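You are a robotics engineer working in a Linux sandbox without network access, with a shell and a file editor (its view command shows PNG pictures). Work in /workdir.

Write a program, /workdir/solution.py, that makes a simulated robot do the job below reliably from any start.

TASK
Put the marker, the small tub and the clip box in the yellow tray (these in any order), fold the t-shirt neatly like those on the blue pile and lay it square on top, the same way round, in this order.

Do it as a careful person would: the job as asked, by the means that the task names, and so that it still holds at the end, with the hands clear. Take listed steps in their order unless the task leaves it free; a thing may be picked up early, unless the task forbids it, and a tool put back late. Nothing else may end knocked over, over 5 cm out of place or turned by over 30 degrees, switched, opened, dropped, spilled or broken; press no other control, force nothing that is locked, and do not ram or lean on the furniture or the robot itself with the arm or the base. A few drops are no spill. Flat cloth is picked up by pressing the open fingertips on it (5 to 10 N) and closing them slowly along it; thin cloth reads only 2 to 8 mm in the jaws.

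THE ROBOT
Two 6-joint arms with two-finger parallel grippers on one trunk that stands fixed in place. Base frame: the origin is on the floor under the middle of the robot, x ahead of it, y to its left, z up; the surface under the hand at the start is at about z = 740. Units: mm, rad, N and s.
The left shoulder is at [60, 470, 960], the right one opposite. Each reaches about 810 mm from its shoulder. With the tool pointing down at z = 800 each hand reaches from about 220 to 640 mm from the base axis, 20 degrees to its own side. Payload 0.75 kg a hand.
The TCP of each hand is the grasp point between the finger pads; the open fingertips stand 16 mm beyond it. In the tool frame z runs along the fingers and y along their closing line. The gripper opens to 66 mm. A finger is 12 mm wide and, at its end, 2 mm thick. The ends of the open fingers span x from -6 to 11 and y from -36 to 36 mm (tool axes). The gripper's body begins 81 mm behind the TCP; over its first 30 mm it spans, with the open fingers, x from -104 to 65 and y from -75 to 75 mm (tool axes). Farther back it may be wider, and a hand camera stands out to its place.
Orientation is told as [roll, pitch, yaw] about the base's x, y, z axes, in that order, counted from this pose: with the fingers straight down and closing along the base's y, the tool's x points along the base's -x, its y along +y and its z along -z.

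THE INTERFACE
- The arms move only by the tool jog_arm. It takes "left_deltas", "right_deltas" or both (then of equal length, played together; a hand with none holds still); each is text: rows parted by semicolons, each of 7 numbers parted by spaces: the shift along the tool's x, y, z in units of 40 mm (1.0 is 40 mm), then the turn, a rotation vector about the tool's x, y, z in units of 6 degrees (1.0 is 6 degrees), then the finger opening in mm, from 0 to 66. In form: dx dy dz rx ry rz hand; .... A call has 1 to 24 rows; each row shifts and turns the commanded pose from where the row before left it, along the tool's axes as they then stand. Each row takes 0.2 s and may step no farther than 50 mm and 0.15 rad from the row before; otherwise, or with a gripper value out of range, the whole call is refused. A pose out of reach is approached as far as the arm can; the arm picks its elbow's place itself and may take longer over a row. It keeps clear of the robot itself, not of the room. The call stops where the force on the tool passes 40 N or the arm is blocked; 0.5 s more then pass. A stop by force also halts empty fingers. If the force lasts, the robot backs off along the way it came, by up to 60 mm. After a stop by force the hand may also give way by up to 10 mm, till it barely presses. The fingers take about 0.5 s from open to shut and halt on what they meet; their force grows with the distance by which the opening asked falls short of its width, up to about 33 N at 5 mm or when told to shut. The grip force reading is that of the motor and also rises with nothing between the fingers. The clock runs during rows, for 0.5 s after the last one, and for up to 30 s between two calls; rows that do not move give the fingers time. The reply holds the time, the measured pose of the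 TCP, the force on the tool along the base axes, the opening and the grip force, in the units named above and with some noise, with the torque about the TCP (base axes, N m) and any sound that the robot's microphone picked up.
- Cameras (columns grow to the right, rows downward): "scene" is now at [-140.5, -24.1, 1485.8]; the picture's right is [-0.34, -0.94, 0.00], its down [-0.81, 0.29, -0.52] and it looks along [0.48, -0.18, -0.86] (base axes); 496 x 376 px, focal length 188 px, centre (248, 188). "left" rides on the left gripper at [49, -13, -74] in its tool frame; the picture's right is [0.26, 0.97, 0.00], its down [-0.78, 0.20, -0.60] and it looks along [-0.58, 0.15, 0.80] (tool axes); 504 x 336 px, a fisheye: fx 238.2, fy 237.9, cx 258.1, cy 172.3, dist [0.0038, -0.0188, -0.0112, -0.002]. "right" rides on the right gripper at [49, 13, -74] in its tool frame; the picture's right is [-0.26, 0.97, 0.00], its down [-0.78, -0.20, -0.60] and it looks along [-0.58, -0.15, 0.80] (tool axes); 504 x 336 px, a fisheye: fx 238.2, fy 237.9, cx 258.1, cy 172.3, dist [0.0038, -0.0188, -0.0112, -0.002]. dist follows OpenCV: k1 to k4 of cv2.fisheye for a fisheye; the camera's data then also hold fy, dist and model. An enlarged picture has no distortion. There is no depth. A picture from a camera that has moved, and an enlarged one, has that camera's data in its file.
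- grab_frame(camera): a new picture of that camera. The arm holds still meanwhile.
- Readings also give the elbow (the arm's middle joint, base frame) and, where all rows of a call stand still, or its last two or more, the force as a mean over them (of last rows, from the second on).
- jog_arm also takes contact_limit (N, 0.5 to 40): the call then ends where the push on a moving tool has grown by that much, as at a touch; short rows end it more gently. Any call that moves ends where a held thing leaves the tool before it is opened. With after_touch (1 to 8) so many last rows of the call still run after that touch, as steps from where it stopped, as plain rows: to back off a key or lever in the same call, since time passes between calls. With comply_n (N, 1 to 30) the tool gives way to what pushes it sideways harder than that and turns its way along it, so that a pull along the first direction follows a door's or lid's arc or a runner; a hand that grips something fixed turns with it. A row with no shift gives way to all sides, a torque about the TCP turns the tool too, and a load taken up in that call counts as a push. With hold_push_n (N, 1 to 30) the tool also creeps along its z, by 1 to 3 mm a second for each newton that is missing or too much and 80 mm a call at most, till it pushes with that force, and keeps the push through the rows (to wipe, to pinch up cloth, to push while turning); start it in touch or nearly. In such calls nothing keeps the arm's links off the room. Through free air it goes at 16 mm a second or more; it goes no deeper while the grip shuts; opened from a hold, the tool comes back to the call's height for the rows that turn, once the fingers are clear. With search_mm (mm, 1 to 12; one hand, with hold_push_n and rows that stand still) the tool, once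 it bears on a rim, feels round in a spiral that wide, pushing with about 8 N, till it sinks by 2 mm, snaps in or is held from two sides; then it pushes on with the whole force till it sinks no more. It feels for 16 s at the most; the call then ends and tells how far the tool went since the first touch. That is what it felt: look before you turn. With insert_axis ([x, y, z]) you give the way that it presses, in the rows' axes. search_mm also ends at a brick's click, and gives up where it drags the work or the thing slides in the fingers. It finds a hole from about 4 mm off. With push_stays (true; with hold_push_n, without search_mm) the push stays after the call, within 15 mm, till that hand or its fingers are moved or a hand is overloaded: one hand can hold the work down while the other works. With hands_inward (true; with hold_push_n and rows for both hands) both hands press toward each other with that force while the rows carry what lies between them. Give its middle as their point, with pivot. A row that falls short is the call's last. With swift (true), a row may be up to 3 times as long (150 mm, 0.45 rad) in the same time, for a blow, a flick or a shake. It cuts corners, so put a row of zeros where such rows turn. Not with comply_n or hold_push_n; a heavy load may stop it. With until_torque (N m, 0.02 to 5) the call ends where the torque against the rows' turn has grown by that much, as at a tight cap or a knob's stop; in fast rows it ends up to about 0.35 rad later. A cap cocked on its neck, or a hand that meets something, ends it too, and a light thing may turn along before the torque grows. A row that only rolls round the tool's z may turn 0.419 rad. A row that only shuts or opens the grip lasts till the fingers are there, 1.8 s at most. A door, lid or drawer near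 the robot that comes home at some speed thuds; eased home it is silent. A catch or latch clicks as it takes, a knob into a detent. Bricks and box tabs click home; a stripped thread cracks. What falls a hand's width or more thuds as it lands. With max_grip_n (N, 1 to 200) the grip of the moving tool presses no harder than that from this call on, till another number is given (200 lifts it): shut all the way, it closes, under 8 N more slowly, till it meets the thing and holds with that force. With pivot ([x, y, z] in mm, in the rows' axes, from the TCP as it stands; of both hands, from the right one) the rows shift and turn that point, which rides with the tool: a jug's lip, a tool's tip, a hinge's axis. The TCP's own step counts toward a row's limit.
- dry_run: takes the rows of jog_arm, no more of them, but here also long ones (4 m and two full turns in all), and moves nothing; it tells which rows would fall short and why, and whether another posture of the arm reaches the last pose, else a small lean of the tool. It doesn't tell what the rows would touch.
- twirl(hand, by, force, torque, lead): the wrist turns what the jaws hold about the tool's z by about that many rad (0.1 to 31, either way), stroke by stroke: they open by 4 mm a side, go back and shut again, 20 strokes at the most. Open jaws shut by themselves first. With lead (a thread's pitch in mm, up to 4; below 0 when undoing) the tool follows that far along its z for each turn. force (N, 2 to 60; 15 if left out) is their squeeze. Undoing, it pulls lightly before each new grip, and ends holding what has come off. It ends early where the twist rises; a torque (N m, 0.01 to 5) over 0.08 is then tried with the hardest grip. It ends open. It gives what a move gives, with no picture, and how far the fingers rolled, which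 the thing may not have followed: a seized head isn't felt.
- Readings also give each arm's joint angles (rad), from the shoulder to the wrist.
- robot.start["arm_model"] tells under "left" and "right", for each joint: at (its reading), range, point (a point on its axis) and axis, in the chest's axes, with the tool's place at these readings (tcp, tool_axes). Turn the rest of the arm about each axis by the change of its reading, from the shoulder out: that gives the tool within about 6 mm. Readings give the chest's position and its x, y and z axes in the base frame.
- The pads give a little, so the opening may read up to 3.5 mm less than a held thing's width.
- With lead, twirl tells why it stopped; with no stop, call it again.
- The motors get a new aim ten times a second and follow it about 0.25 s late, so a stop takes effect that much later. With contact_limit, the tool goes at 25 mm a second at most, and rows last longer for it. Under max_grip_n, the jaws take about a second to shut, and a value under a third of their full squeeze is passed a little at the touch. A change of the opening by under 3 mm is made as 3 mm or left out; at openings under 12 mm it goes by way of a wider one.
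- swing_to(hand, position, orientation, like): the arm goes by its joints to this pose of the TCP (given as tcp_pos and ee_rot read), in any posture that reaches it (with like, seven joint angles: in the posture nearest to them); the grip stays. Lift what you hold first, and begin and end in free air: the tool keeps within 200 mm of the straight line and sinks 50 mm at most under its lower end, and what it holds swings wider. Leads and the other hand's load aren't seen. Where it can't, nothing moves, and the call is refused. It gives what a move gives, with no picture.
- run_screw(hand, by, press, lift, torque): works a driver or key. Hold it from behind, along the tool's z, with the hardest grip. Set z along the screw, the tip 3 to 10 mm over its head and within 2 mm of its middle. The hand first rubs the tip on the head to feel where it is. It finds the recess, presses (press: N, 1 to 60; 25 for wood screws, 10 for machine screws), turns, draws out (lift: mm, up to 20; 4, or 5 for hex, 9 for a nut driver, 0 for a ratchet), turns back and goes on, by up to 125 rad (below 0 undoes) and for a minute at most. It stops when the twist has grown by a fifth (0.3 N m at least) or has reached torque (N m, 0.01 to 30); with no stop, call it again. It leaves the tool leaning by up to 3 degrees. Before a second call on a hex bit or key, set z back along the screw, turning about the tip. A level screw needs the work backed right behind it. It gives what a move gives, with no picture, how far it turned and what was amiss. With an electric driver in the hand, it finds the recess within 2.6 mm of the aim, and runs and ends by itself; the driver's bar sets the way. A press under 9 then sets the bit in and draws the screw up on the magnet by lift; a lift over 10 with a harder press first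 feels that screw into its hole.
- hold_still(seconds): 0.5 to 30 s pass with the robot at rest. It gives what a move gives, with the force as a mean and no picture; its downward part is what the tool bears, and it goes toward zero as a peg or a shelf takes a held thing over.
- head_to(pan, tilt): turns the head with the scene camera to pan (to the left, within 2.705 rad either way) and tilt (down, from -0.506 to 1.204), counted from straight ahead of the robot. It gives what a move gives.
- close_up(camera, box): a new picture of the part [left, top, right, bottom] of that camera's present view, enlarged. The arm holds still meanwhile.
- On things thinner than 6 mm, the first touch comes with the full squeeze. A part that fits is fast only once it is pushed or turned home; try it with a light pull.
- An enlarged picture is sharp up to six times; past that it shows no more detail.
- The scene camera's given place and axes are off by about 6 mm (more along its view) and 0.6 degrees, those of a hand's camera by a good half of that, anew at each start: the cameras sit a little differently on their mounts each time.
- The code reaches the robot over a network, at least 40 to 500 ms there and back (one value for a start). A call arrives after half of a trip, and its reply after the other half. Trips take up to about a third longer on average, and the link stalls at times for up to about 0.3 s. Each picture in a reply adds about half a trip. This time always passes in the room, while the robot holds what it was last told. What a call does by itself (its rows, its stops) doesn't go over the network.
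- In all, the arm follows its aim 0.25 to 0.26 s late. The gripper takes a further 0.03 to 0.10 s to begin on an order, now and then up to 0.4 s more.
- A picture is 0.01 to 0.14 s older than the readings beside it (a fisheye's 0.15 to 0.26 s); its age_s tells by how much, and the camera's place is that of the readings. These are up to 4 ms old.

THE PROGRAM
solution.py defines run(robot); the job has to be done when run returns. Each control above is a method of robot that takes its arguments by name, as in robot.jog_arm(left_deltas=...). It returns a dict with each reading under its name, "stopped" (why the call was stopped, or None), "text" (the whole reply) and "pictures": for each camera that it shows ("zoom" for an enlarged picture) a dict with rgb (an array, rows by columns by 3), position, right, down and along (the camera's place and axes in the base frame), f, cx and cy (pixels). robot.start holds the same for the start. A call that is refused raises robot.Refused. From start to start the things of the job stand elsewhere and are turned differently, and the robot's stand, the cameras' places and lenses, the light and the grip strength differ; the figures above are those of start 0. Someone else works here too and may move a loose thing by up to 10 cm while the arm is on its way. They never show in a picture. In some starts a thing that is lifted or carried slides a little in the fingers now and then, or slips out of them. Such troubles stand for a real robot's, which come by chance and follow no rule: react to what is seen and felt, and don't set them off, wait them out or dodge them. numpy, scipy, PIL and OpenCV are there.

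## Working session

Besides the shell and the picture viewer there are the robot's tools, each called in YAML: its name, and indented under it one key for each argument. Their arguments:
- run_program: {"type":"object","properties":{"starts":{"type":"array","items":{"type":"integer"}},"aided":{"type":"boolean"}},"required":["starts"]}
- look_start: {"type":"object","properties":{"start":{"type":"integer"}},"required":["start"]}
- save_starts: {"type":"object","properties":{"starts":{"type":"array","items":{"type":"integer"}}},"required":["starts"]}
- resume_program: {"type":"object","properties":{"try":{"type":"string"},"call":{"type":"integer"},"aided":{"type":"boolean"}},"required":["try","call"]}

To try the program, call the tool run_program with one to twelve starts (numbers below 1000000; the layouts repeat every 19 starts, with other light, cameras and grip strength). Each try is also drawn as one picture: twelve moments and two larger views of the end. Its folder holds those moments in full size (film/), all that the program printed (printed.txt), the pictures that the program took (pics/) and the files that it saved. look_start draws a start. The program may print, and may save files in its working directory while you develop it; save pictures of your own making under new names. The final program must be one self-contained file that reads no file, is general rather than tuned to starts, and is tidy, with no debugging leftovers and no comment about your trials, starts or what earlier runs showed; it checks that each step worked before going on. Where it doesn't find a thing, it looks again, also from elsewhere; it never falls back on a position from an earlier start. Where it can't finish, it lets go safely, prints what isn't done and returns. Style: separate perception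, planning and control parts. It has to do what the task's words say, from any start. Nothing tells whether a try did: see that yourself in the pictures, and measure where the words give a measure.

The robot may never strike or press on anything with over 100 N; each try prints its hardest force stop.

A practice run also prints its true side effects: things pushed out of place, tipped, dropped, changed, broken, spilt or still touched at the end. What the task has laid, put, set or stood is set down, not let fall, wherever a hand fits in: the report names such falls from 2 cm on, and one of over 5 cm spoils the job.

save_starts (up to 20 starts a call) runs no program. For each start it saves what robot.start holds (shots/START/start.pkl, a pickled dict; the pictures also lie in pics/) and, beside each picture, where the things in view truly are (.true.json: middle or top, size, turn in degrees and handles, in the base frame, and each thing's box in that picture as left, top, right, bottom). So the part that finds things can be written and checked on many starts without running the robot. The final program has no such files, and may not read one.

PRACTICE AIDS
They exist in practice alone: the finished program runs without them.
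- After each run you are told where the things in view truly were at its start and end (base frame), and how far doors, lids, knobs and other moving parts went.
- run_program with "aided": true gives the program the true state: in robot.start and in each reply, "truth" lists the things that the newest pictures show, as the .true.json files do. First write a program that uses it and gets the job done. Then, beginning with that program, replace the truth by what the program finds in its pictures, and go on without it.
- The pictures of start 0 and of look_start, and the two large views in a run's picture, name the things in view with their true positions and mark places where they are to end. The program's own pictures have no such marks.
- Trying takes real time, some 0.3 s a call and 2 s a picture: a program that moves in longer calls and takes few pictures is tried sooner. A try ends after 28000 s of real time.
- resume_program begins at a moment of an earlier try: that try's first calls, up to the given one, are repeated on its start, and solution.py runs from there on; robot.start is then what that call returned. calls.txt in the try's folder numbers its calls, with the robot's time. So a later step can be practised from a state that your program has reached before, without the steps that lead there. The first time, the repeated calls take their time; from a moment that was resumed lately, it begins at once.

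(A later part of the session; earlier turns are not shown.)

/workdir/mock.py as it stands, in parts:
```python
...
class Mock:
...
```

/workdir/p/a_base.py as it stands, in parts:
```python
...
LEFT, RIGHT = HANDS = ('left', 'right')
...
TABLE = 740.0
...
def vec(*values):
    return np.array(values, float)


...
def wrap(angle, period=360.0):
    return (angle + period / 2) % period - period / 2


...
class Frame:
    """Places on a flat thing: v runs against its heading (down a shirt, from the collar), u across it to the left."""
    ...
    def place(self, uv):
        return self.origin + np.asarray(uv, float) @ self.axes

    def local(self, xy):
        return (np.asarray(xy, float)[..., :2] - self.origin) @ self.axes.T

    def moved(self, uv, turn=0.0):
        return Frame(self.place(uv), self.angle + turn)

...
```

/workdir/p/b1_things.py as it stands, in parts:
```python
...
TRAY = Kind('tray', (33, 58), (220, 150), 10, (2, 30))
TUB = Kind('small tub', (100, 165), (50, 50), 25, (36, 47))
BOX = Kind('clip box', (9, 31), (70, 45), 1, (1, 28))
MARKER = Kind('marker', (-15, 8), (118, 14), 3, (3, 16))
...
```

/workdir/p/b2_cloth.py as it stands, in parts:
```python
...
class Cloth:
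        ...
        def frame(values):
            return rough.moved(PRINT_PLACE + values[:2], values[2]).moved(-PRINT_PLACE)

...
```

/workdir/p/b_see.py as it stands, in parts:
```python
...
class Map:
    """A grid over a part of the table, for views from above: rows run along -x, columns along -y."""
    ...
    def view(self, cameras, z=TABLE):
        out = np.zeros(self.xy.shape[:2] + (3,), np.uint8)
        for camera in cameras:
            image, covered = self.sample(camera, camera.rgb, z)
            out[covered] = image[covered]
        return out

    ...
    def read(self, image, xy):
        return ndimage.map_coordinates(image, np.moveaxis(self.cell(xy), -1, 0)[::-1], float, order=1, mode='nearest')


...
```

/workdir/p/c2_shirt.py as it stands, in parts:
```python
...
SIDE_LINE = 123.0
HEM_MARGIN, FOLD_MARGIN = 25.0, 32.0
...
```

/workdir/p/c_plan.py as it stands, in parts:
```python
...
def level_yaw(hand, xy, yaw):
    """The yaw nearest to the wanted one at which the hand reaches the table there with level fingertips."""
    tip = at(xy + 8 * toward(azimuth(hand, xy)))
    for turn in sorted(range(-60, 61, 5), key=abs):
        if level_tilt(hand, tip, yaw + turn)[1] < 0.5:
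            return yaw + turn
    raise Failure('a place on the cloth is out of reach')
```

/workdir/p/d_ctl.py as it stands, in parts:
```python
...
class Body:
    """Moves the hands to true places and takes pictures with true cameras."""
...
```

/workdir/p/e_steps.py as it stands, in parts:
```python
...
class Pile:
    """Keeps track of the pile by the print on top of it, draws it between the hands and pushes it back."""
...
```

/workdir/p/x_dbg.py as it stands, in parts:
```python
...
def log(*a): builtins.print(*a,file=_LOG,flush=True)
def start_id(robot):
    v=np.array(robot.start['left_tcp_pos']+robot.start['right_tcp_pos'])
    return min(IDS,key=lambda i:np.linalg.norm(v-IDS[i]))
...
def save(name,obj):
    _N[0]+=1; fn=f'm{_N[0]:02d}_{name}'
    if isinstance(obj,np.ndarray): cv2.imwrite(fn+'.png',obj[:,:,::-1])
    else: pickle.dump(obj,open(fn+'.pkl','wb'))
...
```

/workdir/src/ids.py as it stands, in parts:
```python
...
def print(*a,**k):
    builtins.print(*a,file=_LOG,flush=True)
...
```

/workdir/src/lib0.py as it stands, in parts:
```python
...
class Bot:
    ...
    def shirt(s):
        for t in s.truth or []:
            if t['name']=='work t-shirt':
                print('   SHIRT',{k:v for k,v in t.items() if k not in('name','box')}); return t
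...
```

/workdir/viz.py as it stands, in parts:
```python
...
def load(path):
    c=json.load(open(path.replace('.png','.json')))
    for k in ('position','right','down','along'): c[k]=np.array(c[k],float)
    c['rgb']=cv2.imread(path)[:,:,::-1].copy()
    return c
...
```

```bash
cd /workdir; cat p/x_dbg.py p/x_lib.py p/x6.py; cat mock.py fake.py
```

```text
import time, pickle, os
IDS={0: [354.1, 222.8, 1072.1, 329.2, -130.4, 1048.8], 1: [305.0, 737.0, 983.3, 329.9, -128.7, 998.6], 2: [450.2, 300.6, 998.9, 283.9, -59.3, 1045.0], 3: [367.2, 200.7, 1031.5, 277.9, -83.5, 1074.4], 4: [417.5, 282.0, 1011.6, 330.4, -127.6, 1036.7], 5: [369.7, 194.3, 1008.8, 335.3, -113.4, 996.2], 6: [356.6, 218.8, 1002.2, 281.6, -70.2, 1080.9], 7: [385.3, 249.2, 1050.6, 282.7, -64.9, 1040.4], 8: [260.1, 128.5, 1080.5, 341.7, -92.0, 995.2], 9: [378.4, 177.3, 1003.9, 341.7, -93.5, 1040.7], 10: [356.9, 217.4, 1002.0, 279.7, -76.4, 1082.1], 11: [301.1, 187.9, 1089.4, 337.8, -105.3, 1031.4], 12: [359.2, 214.0, 1019.8, 341.0, -95.0, 1002.4], 13: [307.2, 177.3, 1090.3, 282.4, -65.7, 1086.2], 14: [358.5, 216.1, 993.2, 344.2, -82.5, 996.6], 15: [362.2, 208.7, 1004.9, 335.0, -114.7, 1001.7], 16: [406.9, 212.5, 993.4, 343.2, -87.0, 1009.6], 17: [354.7, 221.9, 1019.4, 278.6, -80.2, 1084.8], 18: [300.9, 744.0, 1068.7, 333.3, -119.1, 985.3]}
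import builtins
_LOG=open('log.txt','w'); _T0=time.time(); _N=[0]
np.set_printoptions(precision=1,suppress=True,linewidth=200)
def log(*a): builtins.print(*a,file=_LOG,flush=True)
def start_id(robot):
    v=np.array(robot.start['left_tcp_pos']+robot.start['right_tcp_pos'])
    return min(IDS,key=lambda i:np.linalg.norm(v-IDS[i]))
_send=Body.send
def _logged(s,rows,**o):
    ok=_send(s,rows,**o); r=s.state
    ex=[k for k in r if 'reach' in k or 'sound' in k or 'short' in k]
    log(f"  #{s.robot.n} t={r['t']:.1f} r={time.time()-_T0:.0f} n={len(next(iter(rows.values())))}",{k:v for k,v in o.items()},*[f"{h[0].upper()}{s.tip(h).round()} e{(s.tip(h)-s.arms[h].tip).round()} a{spin_of(s.pose(h)[1]@s.arms[h].axes.T).round()} F{np.round(r[h+'_force'])} w{s.width(h)}" for h in rows],r['stopped'] or '',*[(k,r[k]) for k in ex])
    return ok
Body.send=_logged
class Spy:
    def __init__(s,r): s.r=r; s.truth=r.start.get('truth'); s.n=0
    def __getattr__(s,k):
        f=getattr(s.r,k)
        if k in('start','Refused'): return f
        def g(**kw):
            s.n+=1; o=f(**kw)
            if k in('grab_frame','close_up'): s.truth=o.get('truth')
            return o
        return g
_init=Body.__init__
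Body.__init__=lambda s,r:_init(s,Spy(r))
def truth(b,name,key='centre'):
    for t in b.robot.truth or []:
        if t['name']==name and key in t: return t
def save(name,obj):
    _N[0]+=1; fn=f'm{_N[0]:02d}_{name}'
    if isinstance(obj,np.ndarray): cv2.imwrite(fn+'.png',obj[:,:,::-1])
    else: pickle.dump(obj,open(fn+'.pkl','wb'))
def note(b,name):
    t=truth(b,'work t-shirt'); log('##',name,'call',b.robot.n,'t',b.state['t'],t and {k:v for k,v in t.items() if k not in('name','box')}); return t
def snap(b,name,p,r):
    c=b.look(vec(*p),r); save(name,c.rgb); return note(b,name)
WIDE=Map((170,940),(-640,440),1.5)
MID=Map((170,700),(-330,420),1.0)
def survey(b,name):
    cams=[b.look((500,y),420) for y in (-300,120)]
    img=WIDE.view(cams,TABLE+4); save('top_'+name,img); note(b,name); return img
def stage1(b):
    def see(name):
        b.look((480,200),450); return truth(b,name)
    T=see('yellow tray'); tr=vec(*T['centre'][:2]); ty=T['yaw']+90
    Q=spin(vec(0,0,ty))[:2,:2]
    for name,slot,z,op in (('small tub',(25,60),16,66),('clip box',(25,-45),6,66),('marker',(-38,0),4,45)):
        t=see(name)
        for k in range(3):
            p=vec(*t['centre'][:2])
            yaw=azimuth(LEFT,p) if name=='small tub' else wrap(t['yaw']+45,180)-45
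            tl=level_tilt(LEFT,at(p,z),yaw)[0]
            if k==0: b.move({LEFT:[(at(p,160),yaw,tl)]},speed=500,opening=op)
            b.move({LEFT:[(at(p,65),yaw,tl)]},opening=op); b.settle([LEFT])
            b.look_from(LEFT); t=truth(b,name) or t
            if norm(vec(*t['centre'][:2])-p)<4: break
            log('MOVED',name,p,t)
        b.move({LEFT:[(at(p,z),yaw)]},speed=100)
        b.fingers([LEFT],[0],max_grip_n=15)
        g=tr+Q@vec(*slot); y2=yaw if name=='small tub' else ty-90
        b.move({LEFT:[(at(p,120),),(at(g,120),y2,UPRIGHT),(at(g,z+22),y2)]}); b.settle([LEFT])
        b.move({LEFT:[(at(g,z-8),y2)]},speed=25,contact_limit=4)
        b.fingers([LEFT],[min(66,b.width(LEFT)+14)]*2)
        b.move({LEFT:[(at(g,130),),(vec(300,520,950),-20)]})
    p=tr+Q@vec(0,108)
    b.move({LEFT:[(at(p,90),ty),(at(p,50),ty)]},opening=30); b.settle([LEFT]); b.move({LEFT:[(at(p,10),ty)]})
    b.fingers([LEFT],[0],max_grip_n=200)
    b.move({LEFT:[(at((460,500),12),ty),(at((560,500),12),45),(at((660,455),12),90)]},speed=120); b.fingers([LEFT],[30,30])
    b.move({LEFT:[(at((655,455),120),)]},opening=40); log(see('yellow tray'))
    return p,ty
def down_axis(b,H): return unit(sum(b.arms[h].axes.T@vec(0,0,-1) for h in H)).tolist()
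def pinch(b,spots,op=56,push=10,hover=28,least=2.8,base=0,lean={}):
    """spots: hand -> (xy,yaw)"""
    H=list(spots)
    T={h:level_tilt(h,at(p,base),y,lean.get(h,0)) for h,(p,y) in spots.items()}; log('tilts',T)
    b.move({h:[(at(p,base+130),y,T[h][0])] for h,(p,y) in spots.items()},speed=500,opening=op)
    for attempt in range(3):
        b.move({h:[(at(spots[h][0],base+hover),)] for h in H},opening=op); b.settle(H)
        b.move({h:[(at(spots[h][0],base+2),)] for h in H},speed=100)
        o=dict(hold_push_n=push,insert_axis=down_axis(b,H))
        for k in range(3):
            z=[b.tip(h)[2] for h in H]
            b.fingers(H,[op]*3,**o)
            if all(b.state[h+'_force'][2]>0.6*push or zz-b.tip(h)[2]<1.5 for h,zz in zip(H,z)): break
        b.fingers(H,[0,0],**o)
        b.shift(H,vec(0,0,55),speed=80); b.resync(H)
        log('PINCH',[(h,b.width(h),b.state[h+'_finger_force']) for h in H])
        H=[h for h in H if b.width(h)<least]
        if not H or attempt==2: break
        op=66; push=12
        b.fingers(H,[op]*2)
def letgo(b,H=HANDS,op=40):
    b.fingers(H,[op]*2)
    b.move({h:[(b.arms[h].tip+vec(0,0,40),),(b.arms[h].tip-b.arms[h].axes[:,2]*vec(40,40,0)+vec(0,0,130),)] for h in H},speed=240)
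def two(pts,y0,sp,yl=0,yr=0):
    return {LEFT:[(vec(x,y0+sp/2,TABLE+z),yl,UPRIGHT) for x,z in pts],RIGHT:[(vec(x,y0-sp/2,TABLE+z),yr,UPRIGHT) for x,z in pts]}
def pair(rows,yl=0,yr=0):
    return {LEFT:[(vec(r[0],r[1],TABLE+r[2]),yl) for r in rows],RIGHT:[(vec(r[3],r[4],TABLE+r[5]),yr) for r in rows]}
def cloth(b,name,ignore=None):
    return Cloth(WIDE,survey(b,name),WIDE.xy[...,1]<-600 if ignore is None else ignore)
def find(c,edge,angles=range(60,121,3),**k):
    fr,s=c.find(edge,angles,**k); log('FIND',fr.origin,round(fr.angle,1),round(s,2)); return fr
def release(b,op=40,press=False):
    if press:
        o=dict(hold_push_n=4,insert_axis=down_axis(b,HANDS))
        b.fingers(HANDS,[0]*4,**o); b.fingers(HANDS,[20,35,50,60],**o)
    else: b.fingers(HANDS,[op]*2)
    b.move({h:[(b.arms[h].tip+vec(0,0,45),),(b.arms[h].tip+vec(0,0,130)-40*b.arms[h].axes[:,2]*vec(1,1,0),)] for h in HANDS},speed=300)
def piles(b):
    P=sorted([t for t in b.robot.truth or [] if t['name'].startswith('folded')],key=lambda t:-t['centre'][2])
    log('PILE',[(t['centre'],t['yaw']) for t in P]); return P
def pile_frame(b,where):
    c=b.look(where,300); save('zoom_pile',dict(cam=c.__dict__,truth=b.robot.truth)); P=piles(b)
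    if not P:
        b.move({RIGHT:[(at(vec(*where)-vec(60,0),300),0,UPRIGHT)]},speed=500); b.look_from(RIGHT); P=piles(b)
    return Frame(P[0]['centre'][:2],P[0]['yaw']+90)
def close_view(b,name,centre,z):
    c=b.look(centre,330); save('mid_'+name,MID.view([c],TABLE+z)); save('zoom_'+name,dict(cam=c.__dict__,truth=b.robot.truth)); note(b,name)

def reach_yaw(h,p,yaw,base=0):
    for d in sorted(range(-60,61,5),key=abs):
        if level_tilt(h,at(p,base)+vec(*toward(azimuth(h,p))*8,0),yaw+d)[1]<0.5: return yaw+d
    return yaw
def resume(b,robot):
    r=RESUME.get(round(robot.start['t'],1))
    if r:
        c=b.calibration; c.scene=vec(*r[0]); c.arm={h:vec(*r[1][h]) for h in HANDS}; c.mount={h:vec(*r[2][h]) for h in HANDS}
        for h in HANDS:
            b.adopt(h); b.arms[h].opening=40
        b.park(); b.resync(HANDS)
        return r[3]
STARTS=[0,2,3,4,6,7,9,10,11,12,13,16]
PARK=Map((180,760),(-160,560),1.0)
FIN=Map((170,700),(-420,140),1.0)
def top(b,name,grid,centre,z,r=380):
    c=b.look(centre,r); img=grid.view([c],TABLE+z); save('mid_'+name,img); save('zoom_'+name,dict(cam=c.__dict__,truth=b.robot.truth)); note(b,name); return img
def spread(b,shift):
    pinch(b,{LEFT:((420,-8),-50),RIGHT:((334,-403),-23)},hover=35,least=1.5)
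    sp=535; y0=-80+shift[1]
    p=two([(480,680)],-80,sp); p[LEFT].insert(0,(vec(430,40,950),-50)); p[RIGHT].insert(0,(vec(350,-400,950),0))
    b.move(p,speed=400)
    b.move(two([(300,560),(205,540),(215,260),(300,100)],y0,sp))
    b.move(pair([np.add(r,[*shift,0]*2) for r in [(740,180,100,720,-335,70),(750,180,35,742,-335,20)]]))
    letgo(b); b.park(); return cloth(b,'B1')
def edge_along(grid,img,frame,us,vs):
    """first v at which bare table turns into cloth"""
    blue,bare=is_blue(img),is_table(img); out=[]
    for u in us:
        cells=grid.cell(frame.place(np.c_[np.full(len(vs),u),vs]))[:,::-1].T
        B,T=(ndimage.map_coordinates(m.astype(float),cells,order=0)>0.5 for m in (blue,bare))
        k=np.argmax(B)
        if B.any() and k>8 and T[max(k-25,0):k].any() and B[k:k+6].all(): out.append((u,vs[k]))
    return np.array(out)
def cross_shoulders(b,c):
    U=190
    neck=find(c,NECK,range(75,136,3))
    V=17+(U-86)*45/120+8
    sign={LEFT:-1,RIGHT:1}
    P={h:neck.place((sign[h]*U,V)) for h in HANDS}
    yaw={h:reach_yaw(h,P[h],neck.angle-90+22*sign[h]) for h in HANDS}
    pinch(b,{h:(P[h],yaw[h]) for h in HANDS},least=1.2)
    def go(rows,half=U,**o):
        b.move({h:[(at(Frame(c,ang).place((sign[h]*half,0)),z),ang-neck.angle+yaw[h],-toward(ang)*pitch) for c,ang,z,pitch in rows] for h in HANDS},**o)
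    hang=SHIRT_LENGTH-V+45
    F=Frame((250,55+U),180); P=lambda v:F.place((0,v))
    m=neck.place((0,V))
    go([(m+vec(0,-30),neck.angle,100,0),((460,80),140,300,0),((420,130),175,560,0),((290,235),180,hang+45,0)],speed=220)
    go([(P(0),180,hang+10,0),(P(-20),180,hang-50,0),(P(20),180,hang-90,0),(P(385),180,280,20)],speed=170)
    img=top(b,'half',PARK,(430,240),2)
    e=edge_along(PARK,img,F,range(-160,200,20),np.arange(-20,160)); log('HEM',e.tolist())
    near=e[abs(e[:,0]-140)<45] if len(e) else e
    hem=np.median(near[:,1]) if len(near) else np.median(e[:,1]) if len(e) else 30
    G=Frame(F.place((0,hem-45)),180); P=lambda v:G.place((0,v)); log('hem',hem)
    go([(P(300),180,260,25),(P(150),180,170,40),(P(V+15),180,80,45),(P(V-12),180,40,45),(P(V),180,14,45)],speed=150)
    b.fingers(HANDS,[25]*2)
    b.move({h:[(b.arms[h].tip-b.arms[h].axes[:,2]*40+vec(0,0,10),),(b.arms[h].tip-b.arms[h].axes[:,2]*60+vec(0,0,100),)] for h in HANDS},speed=200)
    return G
def cross_middle(b,c,U,edge):
    neck=find(c,NECK,range(75,136,3)); V=366
    P={h:neck.place((U[h],V)) for h in HANDS}
    yaw={h:reach_yaw(h,P[h],neck.angle-90) for h in HANDS}; log('M',P,yaw)
    pinch(b,{h:(P[h],yaw[h]) for h in HANDS})
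    def go(rows,**o):
        b.move({h:[(at(Frame(c,ang).place((U[h],0)),z),yaw[h]-neck.angle+ang,UPRIGHT) for c,ang,z in rows] for h in HANDS},**o)
    m=neck.place((0,V)); y=45+U[RIGHT]
    go([(m+vec(15,0),neck.angle,200),((440,100),125,440),((330,y),175,450),((240,y),180,440)],speed=220)
    b.fingers(HANDS,[0]*2); snap(b,'mhang',(260,y,900),420)
    go([((215,y),180,400),((215,y),180,270),((300,y),180,140)] if edge else [((240,y),180,380),((290,y),180,300),((400,y),180,170)],speed=170)
    go([((530,y),180,80),((590,y),180,28)],speed=170)
    G=Frame((590-V,y),180)
    b.fingers(HANDS,[22]*2); b.shift(HANDS,vec(0,0,120),speed=200)
    return G
def press_down(b,spots,op=66):
    H=list(spots); T={h:level_tilt(h,at(p,39),y)[0] for h,(p,y) in spots.items()}
    b.move({h:[(at(p,170),y,T[h])] for h,(p,y) in spots.items()},speed=500,opening=op)
    b.move({h:[(at(p,65),)] for h,(p,y) in spots.items()}); b.settle(H)
    b.move({h:[(at(p,38),)] for h,(p,y) in spots.items()},speed=100)
    b.fingers(H,[op]*4,hold_push_n=8,insert_axis=down_axis(b,H))
def drag(b,pile,goal,grips):
    H=list(grips); turn=goal.angle-pile.angle
    press_down(b,{h:(pile.place(g),azimuth(h,pile.place(g)) if h==LEFT or len(H)>1 else 20) for h,g in grips.items()},66 if len(H)==1 else 20)
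    b.move({h:[(at(goal.place(g),b.arms[h].tip[2]-TABLE),b.arms[h].yaw+turn)] for h,g in grips.items()},speed=120,hold_push_n=8,insert_axis=down_axis(b,H))
    for h in H: b.adopt(h,turned=False)
    b.shift(H,vec(0,0,120)); b.resync(H); b.park()
    return pile_frame(b,goal.origin)
def run(robot):
    b=Body(robot); k=STARTS.index(start_id(robot))
    log('cal',b.calibrate(),time.time()-_T0); c=b.calibration
    save('cal',(c.scene,c.arm,c.mount))
    home=pile_frame(b,(560,-740))
    stage1(b); b.park(); note(b,'ready')
    chain=k//4; psi=[-250,-168][k%2]; low=k//2%2
    log('VARIANT',chain,psi,low)
    if chain==0: G=cross_shoulders(b,spread(b,vec(0,0)))
    else: G=cross_middle(b,spread(b,vec(-65,175)),{LEFT:-180,RIGHT:190},chain==1)
    b.park(); img=top(b,'cross',PARK,(430,220),5,420)
    e=edge_along(PARK,img,G,range(100,181,20),np.arange(470,250,-1)); log('FOLD',e.tolist())
    fold=np.median(e[:,1]) if len(e) else 360
    if chain: G=Frame(G.place((0,fold-372)),180); fold=372
    goal=Frame((425,-145),-10)
    pile=drag(b,home,goal,{RIGHT:(106,45)})
    if norm(pile.origin-goal.origin)>15 or abs(pile.angle-goal.angle)>4: pile=drag(b,pile,goal,{LEFT:(90,110),RIGHT:(-60,-70)})
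    top(b,'both',PARK,(430,120),5,420)
    Av=68 if chain else 60
    S={RIGHT:(Av,psi),LEFT:(fold-25,-360)}; UA=136
    pinch(b,{h:(G.place((UA,v)),180+p) for h,(v,p) in S.items()},op=56,least=3.8)
    mid=(Av+fold-25)/2
    def go2(rows,base=39,**o):
        b.move({h:[(at(Frame(c,ang).place((0,(S[h][0]-mid)*1.02)),base+z),ang+S[h][1],UPRIGHT) for c,ang,z in rows] for h in HANDS},**o)
    m=G.place((UA,mid))
    go2([(m+vec(0,40),200,300),((460,110),240,520),((450,60),290,590)],0,speed=200)
    Z=Frame(pile.place((0,-186-(372-fold)*-0.5)),pile.angle); P=lambda u:Z.place((u,mid)); ang=360+pile.angle
    go2([(P(90),ang,545)],speed=200); b.fingers(HANDS,[0]*3); snap(b,'hang',(*P(100),1000),400)
    go2([(P(75),ang,515),(P(40),ang,485),(P(-150),ang,295)],speed=160); snap(b,'rev',(*P(0),850),350)
    go2([(P(-150),ang,200),(P(-100),ang,150),(P(20),ang,95),(P(100),ang,55),(P(138),ang,32)] if low else
        [(P(-120),ang,260),(P(-30),ang,170),(P(50),ang,100),(P(105),ang,55),(P(138),ang,32)],speed=150)
    top(b,'laid',FIN,pile.origin,55,300)
    b.fingers(HANDS,[22]*2); b.move({h:[(b.arms[h].tip+vec(*Z.axes[0]*10,50),),(b.arms[h].tip+vec(*Z.axes[0]*20,140),)] for h in HANDS},speed=200)
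    b.park(); top(b,'final',FIN,pile.origin,55,300); piles(b)
import sys,os,pickle,json,runpy,numpy as np,glob,cv2
from scipy.spatial.transform import Rotation as Rot
from viz import load
R0=np.diag([-1.,1,-1])
class Refused(Exception): pass
class Mock:
    Refused=Refused
    def __init__(s,st):
        s.start=pickle.load(open(f'/workdir/shots/{st}/start.pkl','rb')); s.truth=json.load(open(f'/workdir/shots/{st}/pics/000_scene.true.json'))['things']; s.start['truth']=s.truth
        s.p={h:np.array(s.start[h+'_tcp_pos']) for h in('left','right')}; s.R={h:Rot.from_euler('xyz',s.start[h+'_ee_rot']).as_matrix()@R0 for h in s.p}; s.w={h:66 for h in s.p}; s.t=0
        s.z=[load(f) for f in sorted(glob.glob('/workdir/runs/008_start0/pics/*zoom.png'))]; s.k=0; s.j6={h:None for h in s.p}
    def rep(s):
        r=dict(s.start,stopped=None,t=s.t,pictures={})
        for h in s.p: r.update({h+'_tcp_pos':list(s.p[h]),h+'_ee_rot':list(Rot.from_matrix(s.R[h]@R0).as_euler('xyz')),h+'_gripper_width':max(s.w[h],5),h+'_finger_force':33 if s.w[h]<4 else 0})
        return r
    def jog_arm(s,swift=False,**k):
        for h in s.p:
            if h+'_deltas' not in k: continue
            rows=np.array([[float(x) for x in r.split()] for r in k[h+'_deltas'].split(';')]); assert len(rows)<=24
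            worst=(0,); bad=None
            for r in rows:
                m=3 if swift else 1
                assert np.linalg.norm(r[:3])*40<=50*m and np.linalg.norm(r[3:6])*np.radians(6)<=.15*m and 0<=r[6]<=66,r
                s.p[h]=s.p[h]+s.R[h]@r[:3]*40; s.R[h]=s.R[h]@Rot.from_rotvec(r[3:6]*np.radians(6)).as_matrix(); s.w[h]=r[6]
                d=np.linalg.norm(s.p[h]-200*s.R[h][:,2]-[60,470 if h=='left' else -470,960])
                sh=np.array([60,470 if h=='left' else -470,960.]); J=G['joint_axes'](h,s.p[h],s.R[h]); a5=J[4][0]
                j6=np.degrees(np.arctan2(np.cross(a5,s.R[h][:,1])@s.R[h][:,2],a5@s.R[h][:,1]))
                if s.j6[h] is not None: j6=s.j6[h]+(j6-s.j6[h]+180)%360-180
                s.j6[h]=j6; j5=np.degrees(np.arccos(np.clip(J[3][0]@s.R[h][:,2],-1,1))); j4=np.degrees(np.arccos(np.clip(a5@J[1][0],-1,1)))
                if abs(j6)>168 or j5<12 or j5>124 or j4>100: bad=(round(j4),round(j5),round(j6),s.p[h].round().tolist())
                worst=max(worst,(d,tuple(s.p[h].round().tolist())))
            if bad: print('JOINT',h,bad,'t',round(s.t))
            if worst[0]>603: print('REACH',h,worst[1],round(worst[0]),'t',round(s.t))
        s.t+=.2*len(rows)+.7; return s.rep()
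    def swing_to(s,hand,position,orientation,like=None): s.j6[hand]=s.j6[hand] if like else None; s.p[hand]=np.array(position); s.R[hand]=Rot.from_euler('xyz',orientation).as_matrix()@R0; return s.rep()
    def head_to(s,**k): return s.rep()
    def hold_still(s,**k): return s.rep()
    def grab_frame(s,camera): return dict(pictures={camera:load('/workdir/runs/003_start0/pics/010_scene.png') if camera=='scene' else s.start['pictures'][camera]},truth=s.truth)
    def close_up(s,camera,box): s.k+=1; return dict(pictures={'zoom':s.z[(s.k-1)%4]},truth=s.truth)
os.makedirs('tmp/mock',exist_ok=True); os.chdir('tmp/mock')
for st in sys.argv[1:]:
    g={'__name__':'sol'}; exec(compile(open('/workdir/solution.py').read(),'/workdir/solution.py','exec'),g); g['Calibration'].solve=lambda *a:True
    exec(open('/workdir/fake.py').read(),g)
    G=g; m=Mock(int(st)); g['run'](m); print(st,'ok',round(m.t))
Cloth.__init__=lambda *a,**k:None
Cloth.find=lambda s,e,angles,**k:(Frame((450,250),101) if os.environ.get('C')=='0' else Frame((378,422),101),1.)
pile_frame=lambda b,w:Frame(vec(*w)+vec(16,0),-8)
edge_along=lambda *a:np.zeros((0,2))
```

```bash
cd /workdir; ls runs | tail -30; ls runs/019_start7 runs/019_start7/pics | head -120; cat meas.py; cat viz.py | head -30; cat ms.py; cat tmp/m19.py
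```

```text
014_start12
014_start13
014_start16
014_start2
014_start3
014_start4
014_start6
014_start7
014_start9
015_start0
015_start10
015_start2
015_start6
015_start7
015_start9
016_start0
017_start10
018_start7
019_start0
019_start10
019_start11
019_start12
019_start13
019_start16
019_start2
019_start3
019_start4
019_start6
019_start7
019_start9
runs/019_start7:
calls.txt
film
film.png
log.txt
m01_cal.pkl
m02_zoom_pile.pkl
m03_top_B1.png
m04_mhang.png
m05_mid_cross.png
m06_zoom_cross.pkl
m07_zoom_pile.pkl
m08_mid_both.png
m09_zoom_both.pkl
m10_hang.png
m11_rev.png
m12_mid_laid.png
m13_zoom_laid.pkl
m14_mid_final.png
m15_zoom_final.pkl
pics
printed.txt
solution.py

runs/019_start7/pics:
000_left.json
000_left.png
000_right.json
000_right.png
000_scene.json
000_scene.png
005_scene.json
005_scene.png
006_zoom.json
006_zoom.png
007_zoom.json
007_zoom.png
008_zoom.json
008_zoom.png
009_zoom.json
009_zoom.png
012_left.json
012_left.png
013_right.json
013_right.png
017_left.json
017_left.png
018_right.json
018_right.png
021_left.json
021_left.png
022_right.json
022_right.png
026_left.json
026_left.png
027_right.json
027_right.png
030_left.json
030_left.png
031_right.json
031_right.png
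035_left.json
035_left.png
036_right.json
036_right.png
039_left.json
039_left.png
040_right.json
040_right.png
043_zoom.json
043_zoom.png
044_zoom.json
044_zoom.png
045_zoom.json
045_zoom.png
049_left.json
049_left.png
058_zoom.json
058_zoom.png
064_left.json
064_left.png
075_zoom.json
075_zoom.png
080_left.json
080_left.png
100_zoom.json
100_zoom.png
122_zoom.json
122_zoom.png
123_zoom.json
123_zoom.png
137_zoom.json
137_zoom.png
144_zoom.json
144_zoom.png
156_zoom.json
156_zoom.png
157_zoom.json
157_zoom.png
173_zoom.json
173_zoom.png
175_zoom.json
175_zoom.png
177_zoom.json
177_zoom.png
182_zoom.json
182_zoom.png
import sys,glob,pickle,cv2,re,numpy as np
from viz import sheet
g={'__name__':'builtins'}
for f in 'a_base b_see b1_things b2_cloth'.split(): exec(open(f'p/{f}.py').read(),g)
globals().update(g)
def cam(f):
    d=pickle.load(open(f,'rb')); c=object.__new__(Camera); c.__dict__.update(d['cam']); return c,d['truth']
def framed(c,fr,z,U=(230,-230),V=(-70,440),s=1.):
    uv=np.stack(np.meshgrid(np.arange(U[0],U[1],-s),np.arange(V[0],V[1],s)),-1)
    xy=fr.place(uv); px=c.project(np.dstack([xy,np.full(xy.shape[:2],z)])).astype(np.float32)-.5
    return cv2.remap(c.rgb,px,None,cv2.INTER_CUBIC)[:,:,::-1].copy()
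def box(im,U=(230,-230),V=(-70,440),s=1.):
    o=im.copy()
    for d,col in ((0,(0,255,0)),(25,(0,0,255)),(-25,(0,0,255))):
        cv2.rectangle(o,(int((U[0]-143-d)/s),int((-d-V[0])/s)),(int((U[0]+143+d)/s),int((372+d-V[0])/s)),col,1)
    return cv2.addWeighted(o,.6,im,.4,0)
import cv2, numpy as np, json, glob, os
def load(path):
    c=json.load(open(path.replace('.png','.json')))
    for k in ('position','right','down','along'): c[k]=np.array(c[k],float)
    c['rgb']=cv2.imread(path)[:,:,::-1].copy()
    return c
def project(c,P):
    d=np.asarray(P,float)-c['position']
    x,y,z=d@c['right'],d@c['down'],d@c['along']
    if c.get('model')=='fisheye':
        r=np.hypot(x,y)+1e-9; th=np.arctan2(r,z); k=c['dist']
        td=th*(1+k[0]*th**2+k[1]*th**4+k[2]*th**6+k[3]*th**8)
        u=c['cx']+c['f']*td*x/r; v=c['cy']+c['fy']*td*y/r
        bad=th>1.25
    else:
        bad=z<=1; z=np.where(bad,1,z)
        u=c['cx']+c['f']*x/z; v=c['cy']+c['f']*y/z
    return np.where(bad,-99,u),np.where(bad,-99,v)
def top(cams,z=740,X=(100,1050),Y=(-1100,600),s=1.25,grid=True):
    xs=np.arange(X[1],X[0],-s); ys=np.arange(Y[1],Y[0],-s)
    gx,gy=np.meshgrid(xs,ys,indexing='ij')
    P=np.stack([gx,gy,np.full_like(gx,z)],-1)
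    out=np.zeros(gx.shape+(3,),np.uint8)
    for c in cams:
        u,v=project(c,P); h,w=c['rgb'].shape[:2]
        im=cv2.remap(c['rgb'],(u-.5).astype(np.float32),(v-.5).astype(np.float32),cv2.INTER_CUBIC)
        ok=(u>1)&(v>1)&(u<w-1)&(v<h-1)
        out[ok]=im[ok]
    out=out[:,:,::-1].copy()
    if grid:
import sys,glob,cv2,re,numpy as np
from viz import sheet
# ms.py RUN pattern[,pattern] cols [out] [starts]
ds=sorted(glob.glob(f'runs/{sys.argv[1]}*'),key=lambda d:int(re.findall(r'start(\d+)',d)[0]))
if len(sys.argv)>5: ds=[d for d in ds if re.findall(r'start(\d+)',d)[0] in sys.argv[5].split(',')]
cols=int(sys.argv[3]); ims=[];lab=[]
for d in ds:
    fs=sorted(f for p in sys.argv[2].split(',') for f in glob.glob(f'{d}/**/m??_*{p}*.png',recursive=True))
    for f in fs:
        im=cv2.imread(f)
        if 'top_' in f and im.shape[:2]==(514,720):
            o=im.copy()
            for x in range(200,940,100): r=int((940-x)/1.5); cv2.line(o,(0,r),(720,r),(0,0,255),1); cv2.putText(im,str(x),(0,r-2),0,.5,(0,0,255),1)
            for y in range(-600,440,100): r=int((440-y)/1.5); cv2.line(o,(r,0),(r,514),(0,0,255),1); cv2.putText(im,str(y),(r+2,14),0,.5,(0,0,255),1)
            im=cv2.addWeighted(o,.2,im,.8,0)
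        s=1500/cols/im.shape[1]; ims.append(cv2.resize(im,None,fx=s,fy=s,interpolation=cv2.INTER_AREA if s<1 else cv2.INTER_CUBIC)); lab.append(re.findall(r'start(\d+)',d)[0]+' '+f.split('/')[-1][1:-4])
cv2.imwrite(sys.argv[4] if len(sys.argv)>4 else 'tmp/a.png',sheet(ims,cols,lab))
import sys; sys.path.insert(0,'.')
from meas import *
ims=[];lab=[]
for s in (6,7,9,10,11,12,13,16):
    d=f'runs/019_start{s}'
    c,T=cam(glob.glob(d+'/*zoom_cross.pkl')[0]); t=[t for t in T if t['name']=='work t-shirt'][0]
    print(s,{k:v for k,v in t.items() if k in('own_corners','neck','top_z','top_edge')})
    L=open(d+'/log.txt').read().split('\n'); i=[k for k,l in enumerate(L) if l.startswith('FOLD')][0]; print(L[i])
    i=[k for k,l in enumerate(L) if l.startswith('## both')][0]
    for l in L[i:]:
        if 'hold_push' in l and 'n=2' in l: print('   ',re.findall(r'[RL]\[[^\]]*\]|w[0-9.]+',l))
    if s<11:
        ims.append(framed(c,Frame((224,235),180),745,(330,-330),(-30,420),660/375*.5)); lab.append(str(s))
cv2.imwrite('tmp/a.png',sheet(ims,2,lab))
ims=[];lab=[]
for s in (2,6,7,9,10,12):
    d=f'runs/019_start{s}'
    c,T=cam(glob.glob(d+'/*zoom_final.pkl')[0]); p=max([t for t in T if t['name'].startswith('folded')],key=lambda t:t['centre'][2])
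    t=[t for t in T if t['name']=='work t-shirt'][0]
    fr=Frame(p['centre'][:2],p['yaw']+90); fr=Frame(fr.place((0,-186)),fr.angle)
    print(s,'top',t['top_z']-779,fr.local(t['corners']).round().tolist(),fr.local(t['own_corners']).round().tolist())
    ims.append(box(framed(c,fr,790))); lab.append(str(s))
cv2.imwrite('tmp/b.png',sheet(ims,3,lab))
```

```bash
cd /workdir; mkdir -p old/x; mv p/x[1-6].py p/x_lib.py p/x_res.py old/x/; cp p/x_dbg.py old/x/; 
python3 - <<'E'
src=open('p/x_dbg.py').read().split('\n')
i=[k for k,l in enumerate(src) if l.startswith('def note')][0]
head='\n'.join(src[:i])
head=head.replace("""    ex=[k for k in r if 'reach' in k or 'sound' in k or 'short' in k]
""","""    ex=[l for l in r['text'].split('\\n') if 'reach' in l or 'sound' in l or 'heard' in l]
""").replace("*[(k,r[k]) for k in ex]","*ex")
open('p/x_dbg.py','w').write(head+'''
def note(b,name):
    log('##',name,'call',b.robot.n,'t',b.state['t'],'real',round(time.time()-_T0))
def show(x):
    if isinstance(x,Frame): return f'F({x.origin[0]:.0f},{x.origin[1]:.0f};{x.angle:.1f})'
    if isinstance(x,(tuple,list)): return '('+', '.join(map(show,x))+')'
    if isinstance(x,dict): return '{'+', '.join(f'{k}:{show(v)}' for k,v in x.items())+'}'
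    if isinstance(x,(Kind,)): return x.name
    if isinstance(x,Item): return x.kind.name
    if isinstance(x,float): return f'{x:.1f}'
    return str(x)[:90]
def trace(cls,name,after=None,args=True):
    f=getattr(cls,name)
    def g(s,*a,**k):
        b=getattr(s,'body',s); note(b,f'{cls.__name__}.{name} '+(show(a) if args else ''))
        try: o=f(s,*a,**k)
        except Exception as e:
            log('!!',cls.__name__,name,repr(e)); raise
        log('=>',name,show(o))
        if after: after(s,b,o,*a)
        return o
    setattr(cls,name,g)
_look=Body.look; LOOKS=[]
def _keep(s,c,r):
    cam=_look(s,c,r); LOOKS.append(dict(cam=cam.__dict__,truth=s.robot.truth)); return cam
Body.look=_keep
def piles(b):
    P=sorted([t for t in b.robot.truth or [] if t['name'].startswith('folded')],key=lambda t:-t['centre'][2])
    log('PILE',[(t['centre'],t['yaw']+90) for t in P])
def _seen(s,b,o,*a):
    save('see',LOOKS[-2:]); 
    if DRAW: save('top',WIDE.view([as_cam(l) for l in LOOKS[-2:]],TABLE+a[0]))
def as_cam(l):
    c=object.__new__(Camera); c.__dict__.update(l['cam']); return c
WIDE=Map((170,940),(-640,560),1.5); DRAW=True
def _piled(s,b,o,*a): piles(b); save('pile',LOOKS[-1])
trace(Body,'calibrate',lambda s,b,o:save('cal',(b.calibration.scene,b.calibration.arm,b.calibration.mount)))
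for n in 'find hover fill slide'.split(): trace(Tidying,n)
trace(Tidying,'put_in',args=False)
trace(Pile,'find',_piled)
for n in 'draw push put_back'.split(): trace(Pile,n)
trace(Folding,'see',_seen)
for n in 'pinch shake_out fold_across see_folded put_down lay_on_pile'.split(): trace(Folding,n)
_covered=Pile.covered_by
def _cov(s,shirt,h):
    save('final',LOOKS[-1]); log('LAID',show(shirt),'print in pile frame',s.frame.local(shirt.origin)+vec(0,186),round(shirt.angle-s.frame.angle,1)); _covered(s,shirt,h)
Pile.covered_by=_cov
_run=run
def run(robot):
    if 'variant' in globals(): variant(start_id(robot))
    _run(robot); log('END',round(time.time()-_T0))
''')
E
cat > p/x_var.py <<'E'
STARTS=[0,2,3,4,6,7,9,10,11,12,13,16]
def variant(st):
    global CROSS_HOLDS,plan_side_holds
    k=STARTS.index(st)%3 if st in STARTS else 1
    V,A=[(350,108),(358,120),(366,135)][k]
    CROSS_HOLDS={LEFT:vec(-180,V+8),RIGHT:vec(190,V-8)}
    def plan_side_holds(shirt,fold):
        places={RIGHT:vec(SIDE_LINE,A),LEFT:vec(SIDE_LINE,fold-FOLD_MARGIN)}
        yaws={RIGHT:shirt.angle-168,LEFT:shirt.angle-360}
        return {hand:(shirt.place(places[hand]),level_yaw(hand,shirt.place(places[hand]),yaws[hand])) for hand in HANDS}
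    log('VARIANT',V,A)
E
python3 - <<'E'
s=open('/workdir/mock.py').read()
s=s.replace("r=dict(s.start,stopped=None,t=s.t,pictures={})","r=dict(s.start,stopped=None,t=s.t,pictures={},text='')")
s=s.replace("max(s.w[h],5)","max(s.w[h],s.held)").replace("s.t=0\n","s.t=0; s.held=0; s.stage='table'\n")
s=s.replace("def close_up(s,camera,box): s.k+=1; return dict(pictures={'zoom':s.z[(s.k-1)%4]},truth=s.truth)",
"""def close_up(s,camera,box):
        assert 0<=box[0]<box[2]<=496 and 0<=box[1]<box[3]<=376,box
        s.k+=1; z=s.z[(s.k-1)%4] if s.stage=='table' else s.stage[s.k%len(s.stage)]
        return dict(pictures={'zoom':z},truth=s.truth)""")
s=s.replace("exec(open('/workdir/fake.py').read(),g)\n    G=g; m=Mock(int(st));","G=g; m=Mock(int(st)); g['M']=m; g['load']=load; exec(open('/workdir/fake.py').read(),g)\n   ")
open('/workdir/mock.py','w').write(s)
E
cat > fake.py <<'E'
DRAW=False
_T={t['name']:t for t in M.truth if 'centre' in t}
def _fr(n,d):
    t=_T.get(n); return Frame(t['centre'][:2],wrap(t['yaw']+90,180)) if t else d
ST={TRAY:Frame((360,190),8),TUB:_fr('small tub',Frame((600,300),0)),BOX:_fr('clip box',Frame((600,200),20)),MARKER:_fr('marker',Frame((600,100),70))}
locate=lambda kind,cam:ST[kind]
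def around(cls,name,before=None,after=None):
    f=getattr(cls,name)
    def g(s,*a,**k):
        if before: before(s,*a)
        o=f(s,*a,**k)
        if after: after(s,*a)
        return o
    setattr(cls,name,g)
def _put(s,item,*a): ST[item.kind]=Frame(ST[TRAY].place(item.slot),ST[TRAY].angle)
around(Tidying,'put_in',lambda s,item,*a:setattr(M,'held',item.width),_put)
GOAL=[None]
def _sl(s,goal): M.held=2.4; GOAL[0]=goal
def _rel(s):
    if GOAL[0]: ST[TRAY]=GOAL[0]; GOAL[0]=None
around(Tidying,'slide',_sl); around(Tidying,'release',None,_rel)
PL=[Frame((490+145*float(os.environ.get('X',0.5)),-740),float(os.environ.get('A',10)))]
Pile.candidates=lambda s,c:[PL[0]]
around(Pile,'draw',None,lambda s,goal,grips:PL.__setitem__(0,goal.moved((20,10),3) if len(grips)==1 else goal))
_pp=plan_push
def plan_push(*a):
    path,end=_pp(*a); PL[0]=end; print('push',show(a),'->',show(end),'contact',a[0].local(path[0].origin).round()); return path,end
R='/workdir/runs/019_start7/pics/%03d_zoom.png'
def stage(*k): M.stage=[load(R%i) for i in k]; M.k=1
def _shake(s): M.held=5.5; M.stage=[M.z[2],M.z[1]]; M.k=1
around(Folding,'shake_out',_shake)
around(Folding,'let_go',None,lambda s,*a:stage(*NEXT.pop(0)))
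NEXT=[(122,123),(144,),(182,)]
around(Folding,'lay_on_pile',lambda s:stage(144))
E
./mk.sh a_base.py b_see.py b1_things.py b2_cloth.py c_plan.py c1_things.py c2_shirt.py d_ctl.py e_steps.py x_dbg.py x_var.py; time python3 mock.py 7; grep -E '^(##|=>|!!|LAID)' tmp/mock/log.txt | cut -c1-200
```

```text
JOINT right (0, 78, -168, [470.0, -283.0, 959.0]) t 181
push (F(428,-147;-9.0), F(562,-740;10.0), 123.0) -> F(455,-266;12.8) contact [143. 107.]
push (F(455,-266;12.8), F(562,-740;10.0), 1000) -> F(525,-574;12.8) contact [143.   0.]
push (F(525,-574;12.8), F(562,-740;10.0), 1000) -> F(562,-740;10.0) contact [143.  -4.]
7 ok 242
## Body.calibrate () call 0 t 0.0 real 0
=> calibrate None
## Tidying.fill () call 37 t 18.900000000000002 real 0
## Tidying.put_in  call 38 t 18.900000000000002 real 0
## Tidying.hover (small tub, F(502,232;42.0), dict_items([(Kind(name='tray', hues=(33, 58), size=(220, 150), corner=10, heights=(2, 30))) call 38 t 18.900000000000002 real 0
=> hover Grasp(xy=array([502., 232.]), yaw=np.float64(-28.000000000000004), shift=np.float64(0.0), 
## Tidying.find (tray) call 47 t 27.0 real 0
=> find F(360,190;8.0)
=> put_in None
## Tidying.put_in  call 55 t 34.99999999999999 real 0
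## Tidying.hover (clip box, F(497,105;16.0), dict_items([(Kind(name='tray', hues=(33, 58), size=(220, 150), corner=10, heights=(2, 30))) call 55 t 34.99999999999999 real 0
=> hover Grasp(xy=array([497., 105.]), yaw=np.float64(-74.0), shift=np.float64(0.0), lean=array([0.
## Tidying.find (tray) call 63 t 42.599999999999994 real 0
=> find F(360,190;8.0)
=> put_in None
## Tidying.put_in  call 71 t 50.599999999999994 real 0
## Tidying.hover (marker, F(575,169;2.0), dict_items([(Kind(name='tray', hues=(33, 58), size=(220, 150), corner=10, heights=(2, 30))) call 71 t 50.599999999999994 real 0
=> hover Grasp(xy=array([575., 169.]), yaw=np.float64(-88.0), shift=np.float64(0.0), lean=array([11
## Tidying.find (tray) call 79 t 57.99999999999999 real 0
=> find F(360,190;8.0)
=> put_in None
=> fill None
## Pile.find () call 87 t 66.19999999999999 real 0
=> find F(562,-740;10.0)
## Tidying.find (tray) call 93 t 68.79999999999998 real 0
=> find F(360,190;8.0)
## Tidying.slide (F(768,457;90.0)) call 94 t 68.79999999999998 real 0
## Tidying.find (tray) call 94 t 68.79999999999998 real 0
=> find F(360,190;8.0)
## Tidying.find (tray, [360. 190.], 250) call 95 t 68.79999999999998 real 0
=> find F(360,190;8.0)
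## Tidying.find (tray) call 106 t 83.79999999999998 real 1
=> find F(768,457;90.0)
## Tidying.find (tray, [768. 457.], 250) call 107 t 83.79999999999998 real 1
=> find F(768,457;90.0)
=> slide None
## Folding.shake_out () call 108 t 83.79999999999998 real 1
## Folding.see (4) call 108 t 83.79999999999998 real 1
=> see (<sol.Cloth object at 0x7fd8137a4980>, None)
## Folding.pinch ({left:([408.8 -37.5], -20.0), right:([ 326.2 -418.8], -20.0)}, {left:1.5, right:1.5}) call 110 t 83.79999999999998 real 1
=> pinch {left:([408.8 -37.5], -20.0), right:([ 326.2 -418.8], -20.0)}
## Folding.see (4, 100) call 123 t 105.89999999999996 real 1
=> see (<sol.Cloth object at 0x7fd81376d1d0>, F(359,424;102.3))
=> shake_out F(359,424;102.3)
## Folding.fold_across (F(359,424;102.3)) call 126 t 107.59999999999997 real 2
## Folding.pinch ({left:([614.6  96.7], 2.3), right:([249.7  33.5], 12.3)}, {left:2.8, right:2.8}) call 126 t 107.59999999999997 real 2
=> pinch {left:([614.6  96.7], 2.3), right:([249.7  33.5], 12.3)}
## Folding.see_folded () call 140 t 130.99999999999994 real 2
## Folding.see (12, 180) call 140 t 130.99999999999994 real 2
=> see (<sol.Cloth object at 0x7fd81376d1d0>, F(222,243;175.4))
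=> see_folded (F(222,243;175.4), 385.0)
=> fold_across None
## Pile.find () call 143 t 133.09999999999994 real 2
=> find F(562,-740;10.0)
## Pile.draw (F(428,-147;-9.0), {right:(106, 45)}) call 149 t 135.69999999999996 real 2
=> draw None
## Pile.find ([ 428. -147.]) call 158 t 150.09999999999997 real 2
=> find F(421,-126;-6.0)
## Pile.draw (F(428,-147;-9.0), {left:(90, 110), right:(-60, -70)}) call 160 t 151.59999999999997 real 2
=> draw None
## Pile.find ([ 428. -147.]) call 169 t 160.7 real 2
=> find F(428,-147;-9.0)
## Folding.lay_on_pile () call 171 t 162.39999999999998 real 2
## Folding.see_folded () call 171 t 162.39999999999998 real 2
## Folding.see (12, 180) call 171 t 162.39999999999998 real 2
=> see (<sol.Cloth object at 0x7fd814a463f0>, F(222,243;175.4))
=> see_folded (F(222,243;175.4), 385.0)
## Folding.pinch ({left:([564.1  92.3], -184.6), right:([346.8 109.9], 17.4)}, {left:2.6, right:5.0}, {right:[17.9 -1.5]}) call 173 t 162.39999999999998 real 2
=> pinch {left:([564.1  92.3], -184.6), right:([346.8 109.9], 17.4)}
LAID F(628,-166;-10.0) print in pile frame [ 12.8 -14.8] -1.0
=> lay_on_pile None
## Pile.put_back () call 191 t 193.29999999999998 real 3
## Pile.find ([ 428. -147.]) call 191 t 193.29999999999998 real 3
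=> find F(428,-147;-9.0)
## Pile.push (left, (F(345,11;-9.0), F(337,-15;-5.4), F(330,-42;-1.7), F(325,-69;1.9), F(321,-96;5.5), F(319,-123;9.1), F(319,-150;12.8))) call 192 t 193.29999999999998 real 3
=> push None
## Pile.find ([ 455.  -266.3]) call 198 t 203.49999999999997 real 3
=> find F(455,-266;12.8)
## Pile.push (right, (F(423,-127;12.8), F(435,-178;12.8), F(447,-229;12.8), F(458,-281;12.8), F(470,-332;12.8), F(482,-383;12.8), F(493,-435;12.8))) call 200 t 205.19999999999996 real 3
=> push None
## Pile.find ([ 524.9 -574.2]) call 206 t 216.59999999999994 real 3
=> find F(525,-574;12.8)
## Pile.push (right, (F(497,-434;12.8), F(505,-461;12.3), F(513,-489;11.9), F(520,-516;11.4), F(528,-543;10.9), F(535,-571;10.5), F(541,-598;10.0))) call 208 t 218.29999999999993 real 3
=> push None
## Pile.find ([ 562.5 -740. ]) call 213 t 227.79999999999993 real 3
=> find F(562,-740;10.0)
=> put_back None
## Tidying.slide (F(360,190;8.0)) call 215 t 229.29999999999993 real 3
## Tidying.find (tray) call 215 t 229.29999999999993 real 3
=> find F(768,457;90.0)
## Tidying.find (tray, [768. 457.], 250) call 216 t 229.29999999999993 real 3
=> find F(768,457;90.0)
## Tidying.find (tray) call 225 t 241.89999999999992 real 3
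=> find F(360,190;8.0)
## Tidying.find (tray, [360. 190.], 250) call 226 t 241.89999999999992 real 3
=> find F(360,190;8.0)
=> slide None
## Tidying.fill () call 227 t 241.89999999999992 real 3
=> fill None
real	0m3.475s
user	0m3.404s
sys	0m0.250s
```

```bash
cd /workdir; for A in -17 17; do for X in 0 1; do A=$A X=$X python3 mock.py 3 | cut -c1-150; done; done
```

```text
JOINT right (0, 78, -168, [470.0, -283.0, 959.0]) t 181
push (F(428,-147;-9.0), F(490,-740;-17.0), 123.0) -> F(441,-269;6.0) contact [143.  73.]
push (F(441,-269;6.0), F(490,-740;-17.0), 1000) -> F(472,-571;6.0) contact [143.   0.]
push (F(472,-571;6.0), F(490,-740;-17.0), 1000) -> F(490,-739;-17.0) contact [143. -31.]
3 ok 242
JOINT right (0, 78, -168, [470.0, -283.0, 959.0]) t 181
push (F(428,-147;-9.0), F(635,-740;-17.0), 123.0) -> F(464,-264;15.6) contact [143. 125.]
push (F(464,-264;15.6), F(635,-740;-17.0), 1000) -> F(578,-580;19.7) contact [143.  11.]
push (F(578,-580;19.7), F(635,-740;-17.0), 1000) -> F(634,-738;-8.3) contact [143. -38.]
3 ok 243
JOINT right (0, 78, -168, [470.0, -283.0, 959.0]) t 180
push (F(428,-147;-9.0), F(490,-740;17.0), 123.0) -> F(441,-269;6.0) contact [143.  73.]
push (F(441,-269;6.0), F(490,-740;17.0), 1000) -> F(472,-571;6.0) contact [143.   0.]
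push (F(472,-571;6.0), F(490,-740;17.0), 1000) -> F(490,-740;17.0) contact [143.  15.]
3 ok 241
JOINT right (0, 78, -168, [470.0, -283.0, 959.0]) t 181
push (F(428,-147;-9.0), F(635,-740;17.0), 123.0) -> F(464,-264;15.6) contact [143. 125.]
push (F(464,-264;15.6), F(635,-740;17.0), 1000) -> F(578,-580;19.7) contact [143.  11.]
push (F(578,-580;19.7), F(635,-740;17.0), 1000) -> F(635,-740;17.0) contact [143.  -4.]
3 ok 242
```

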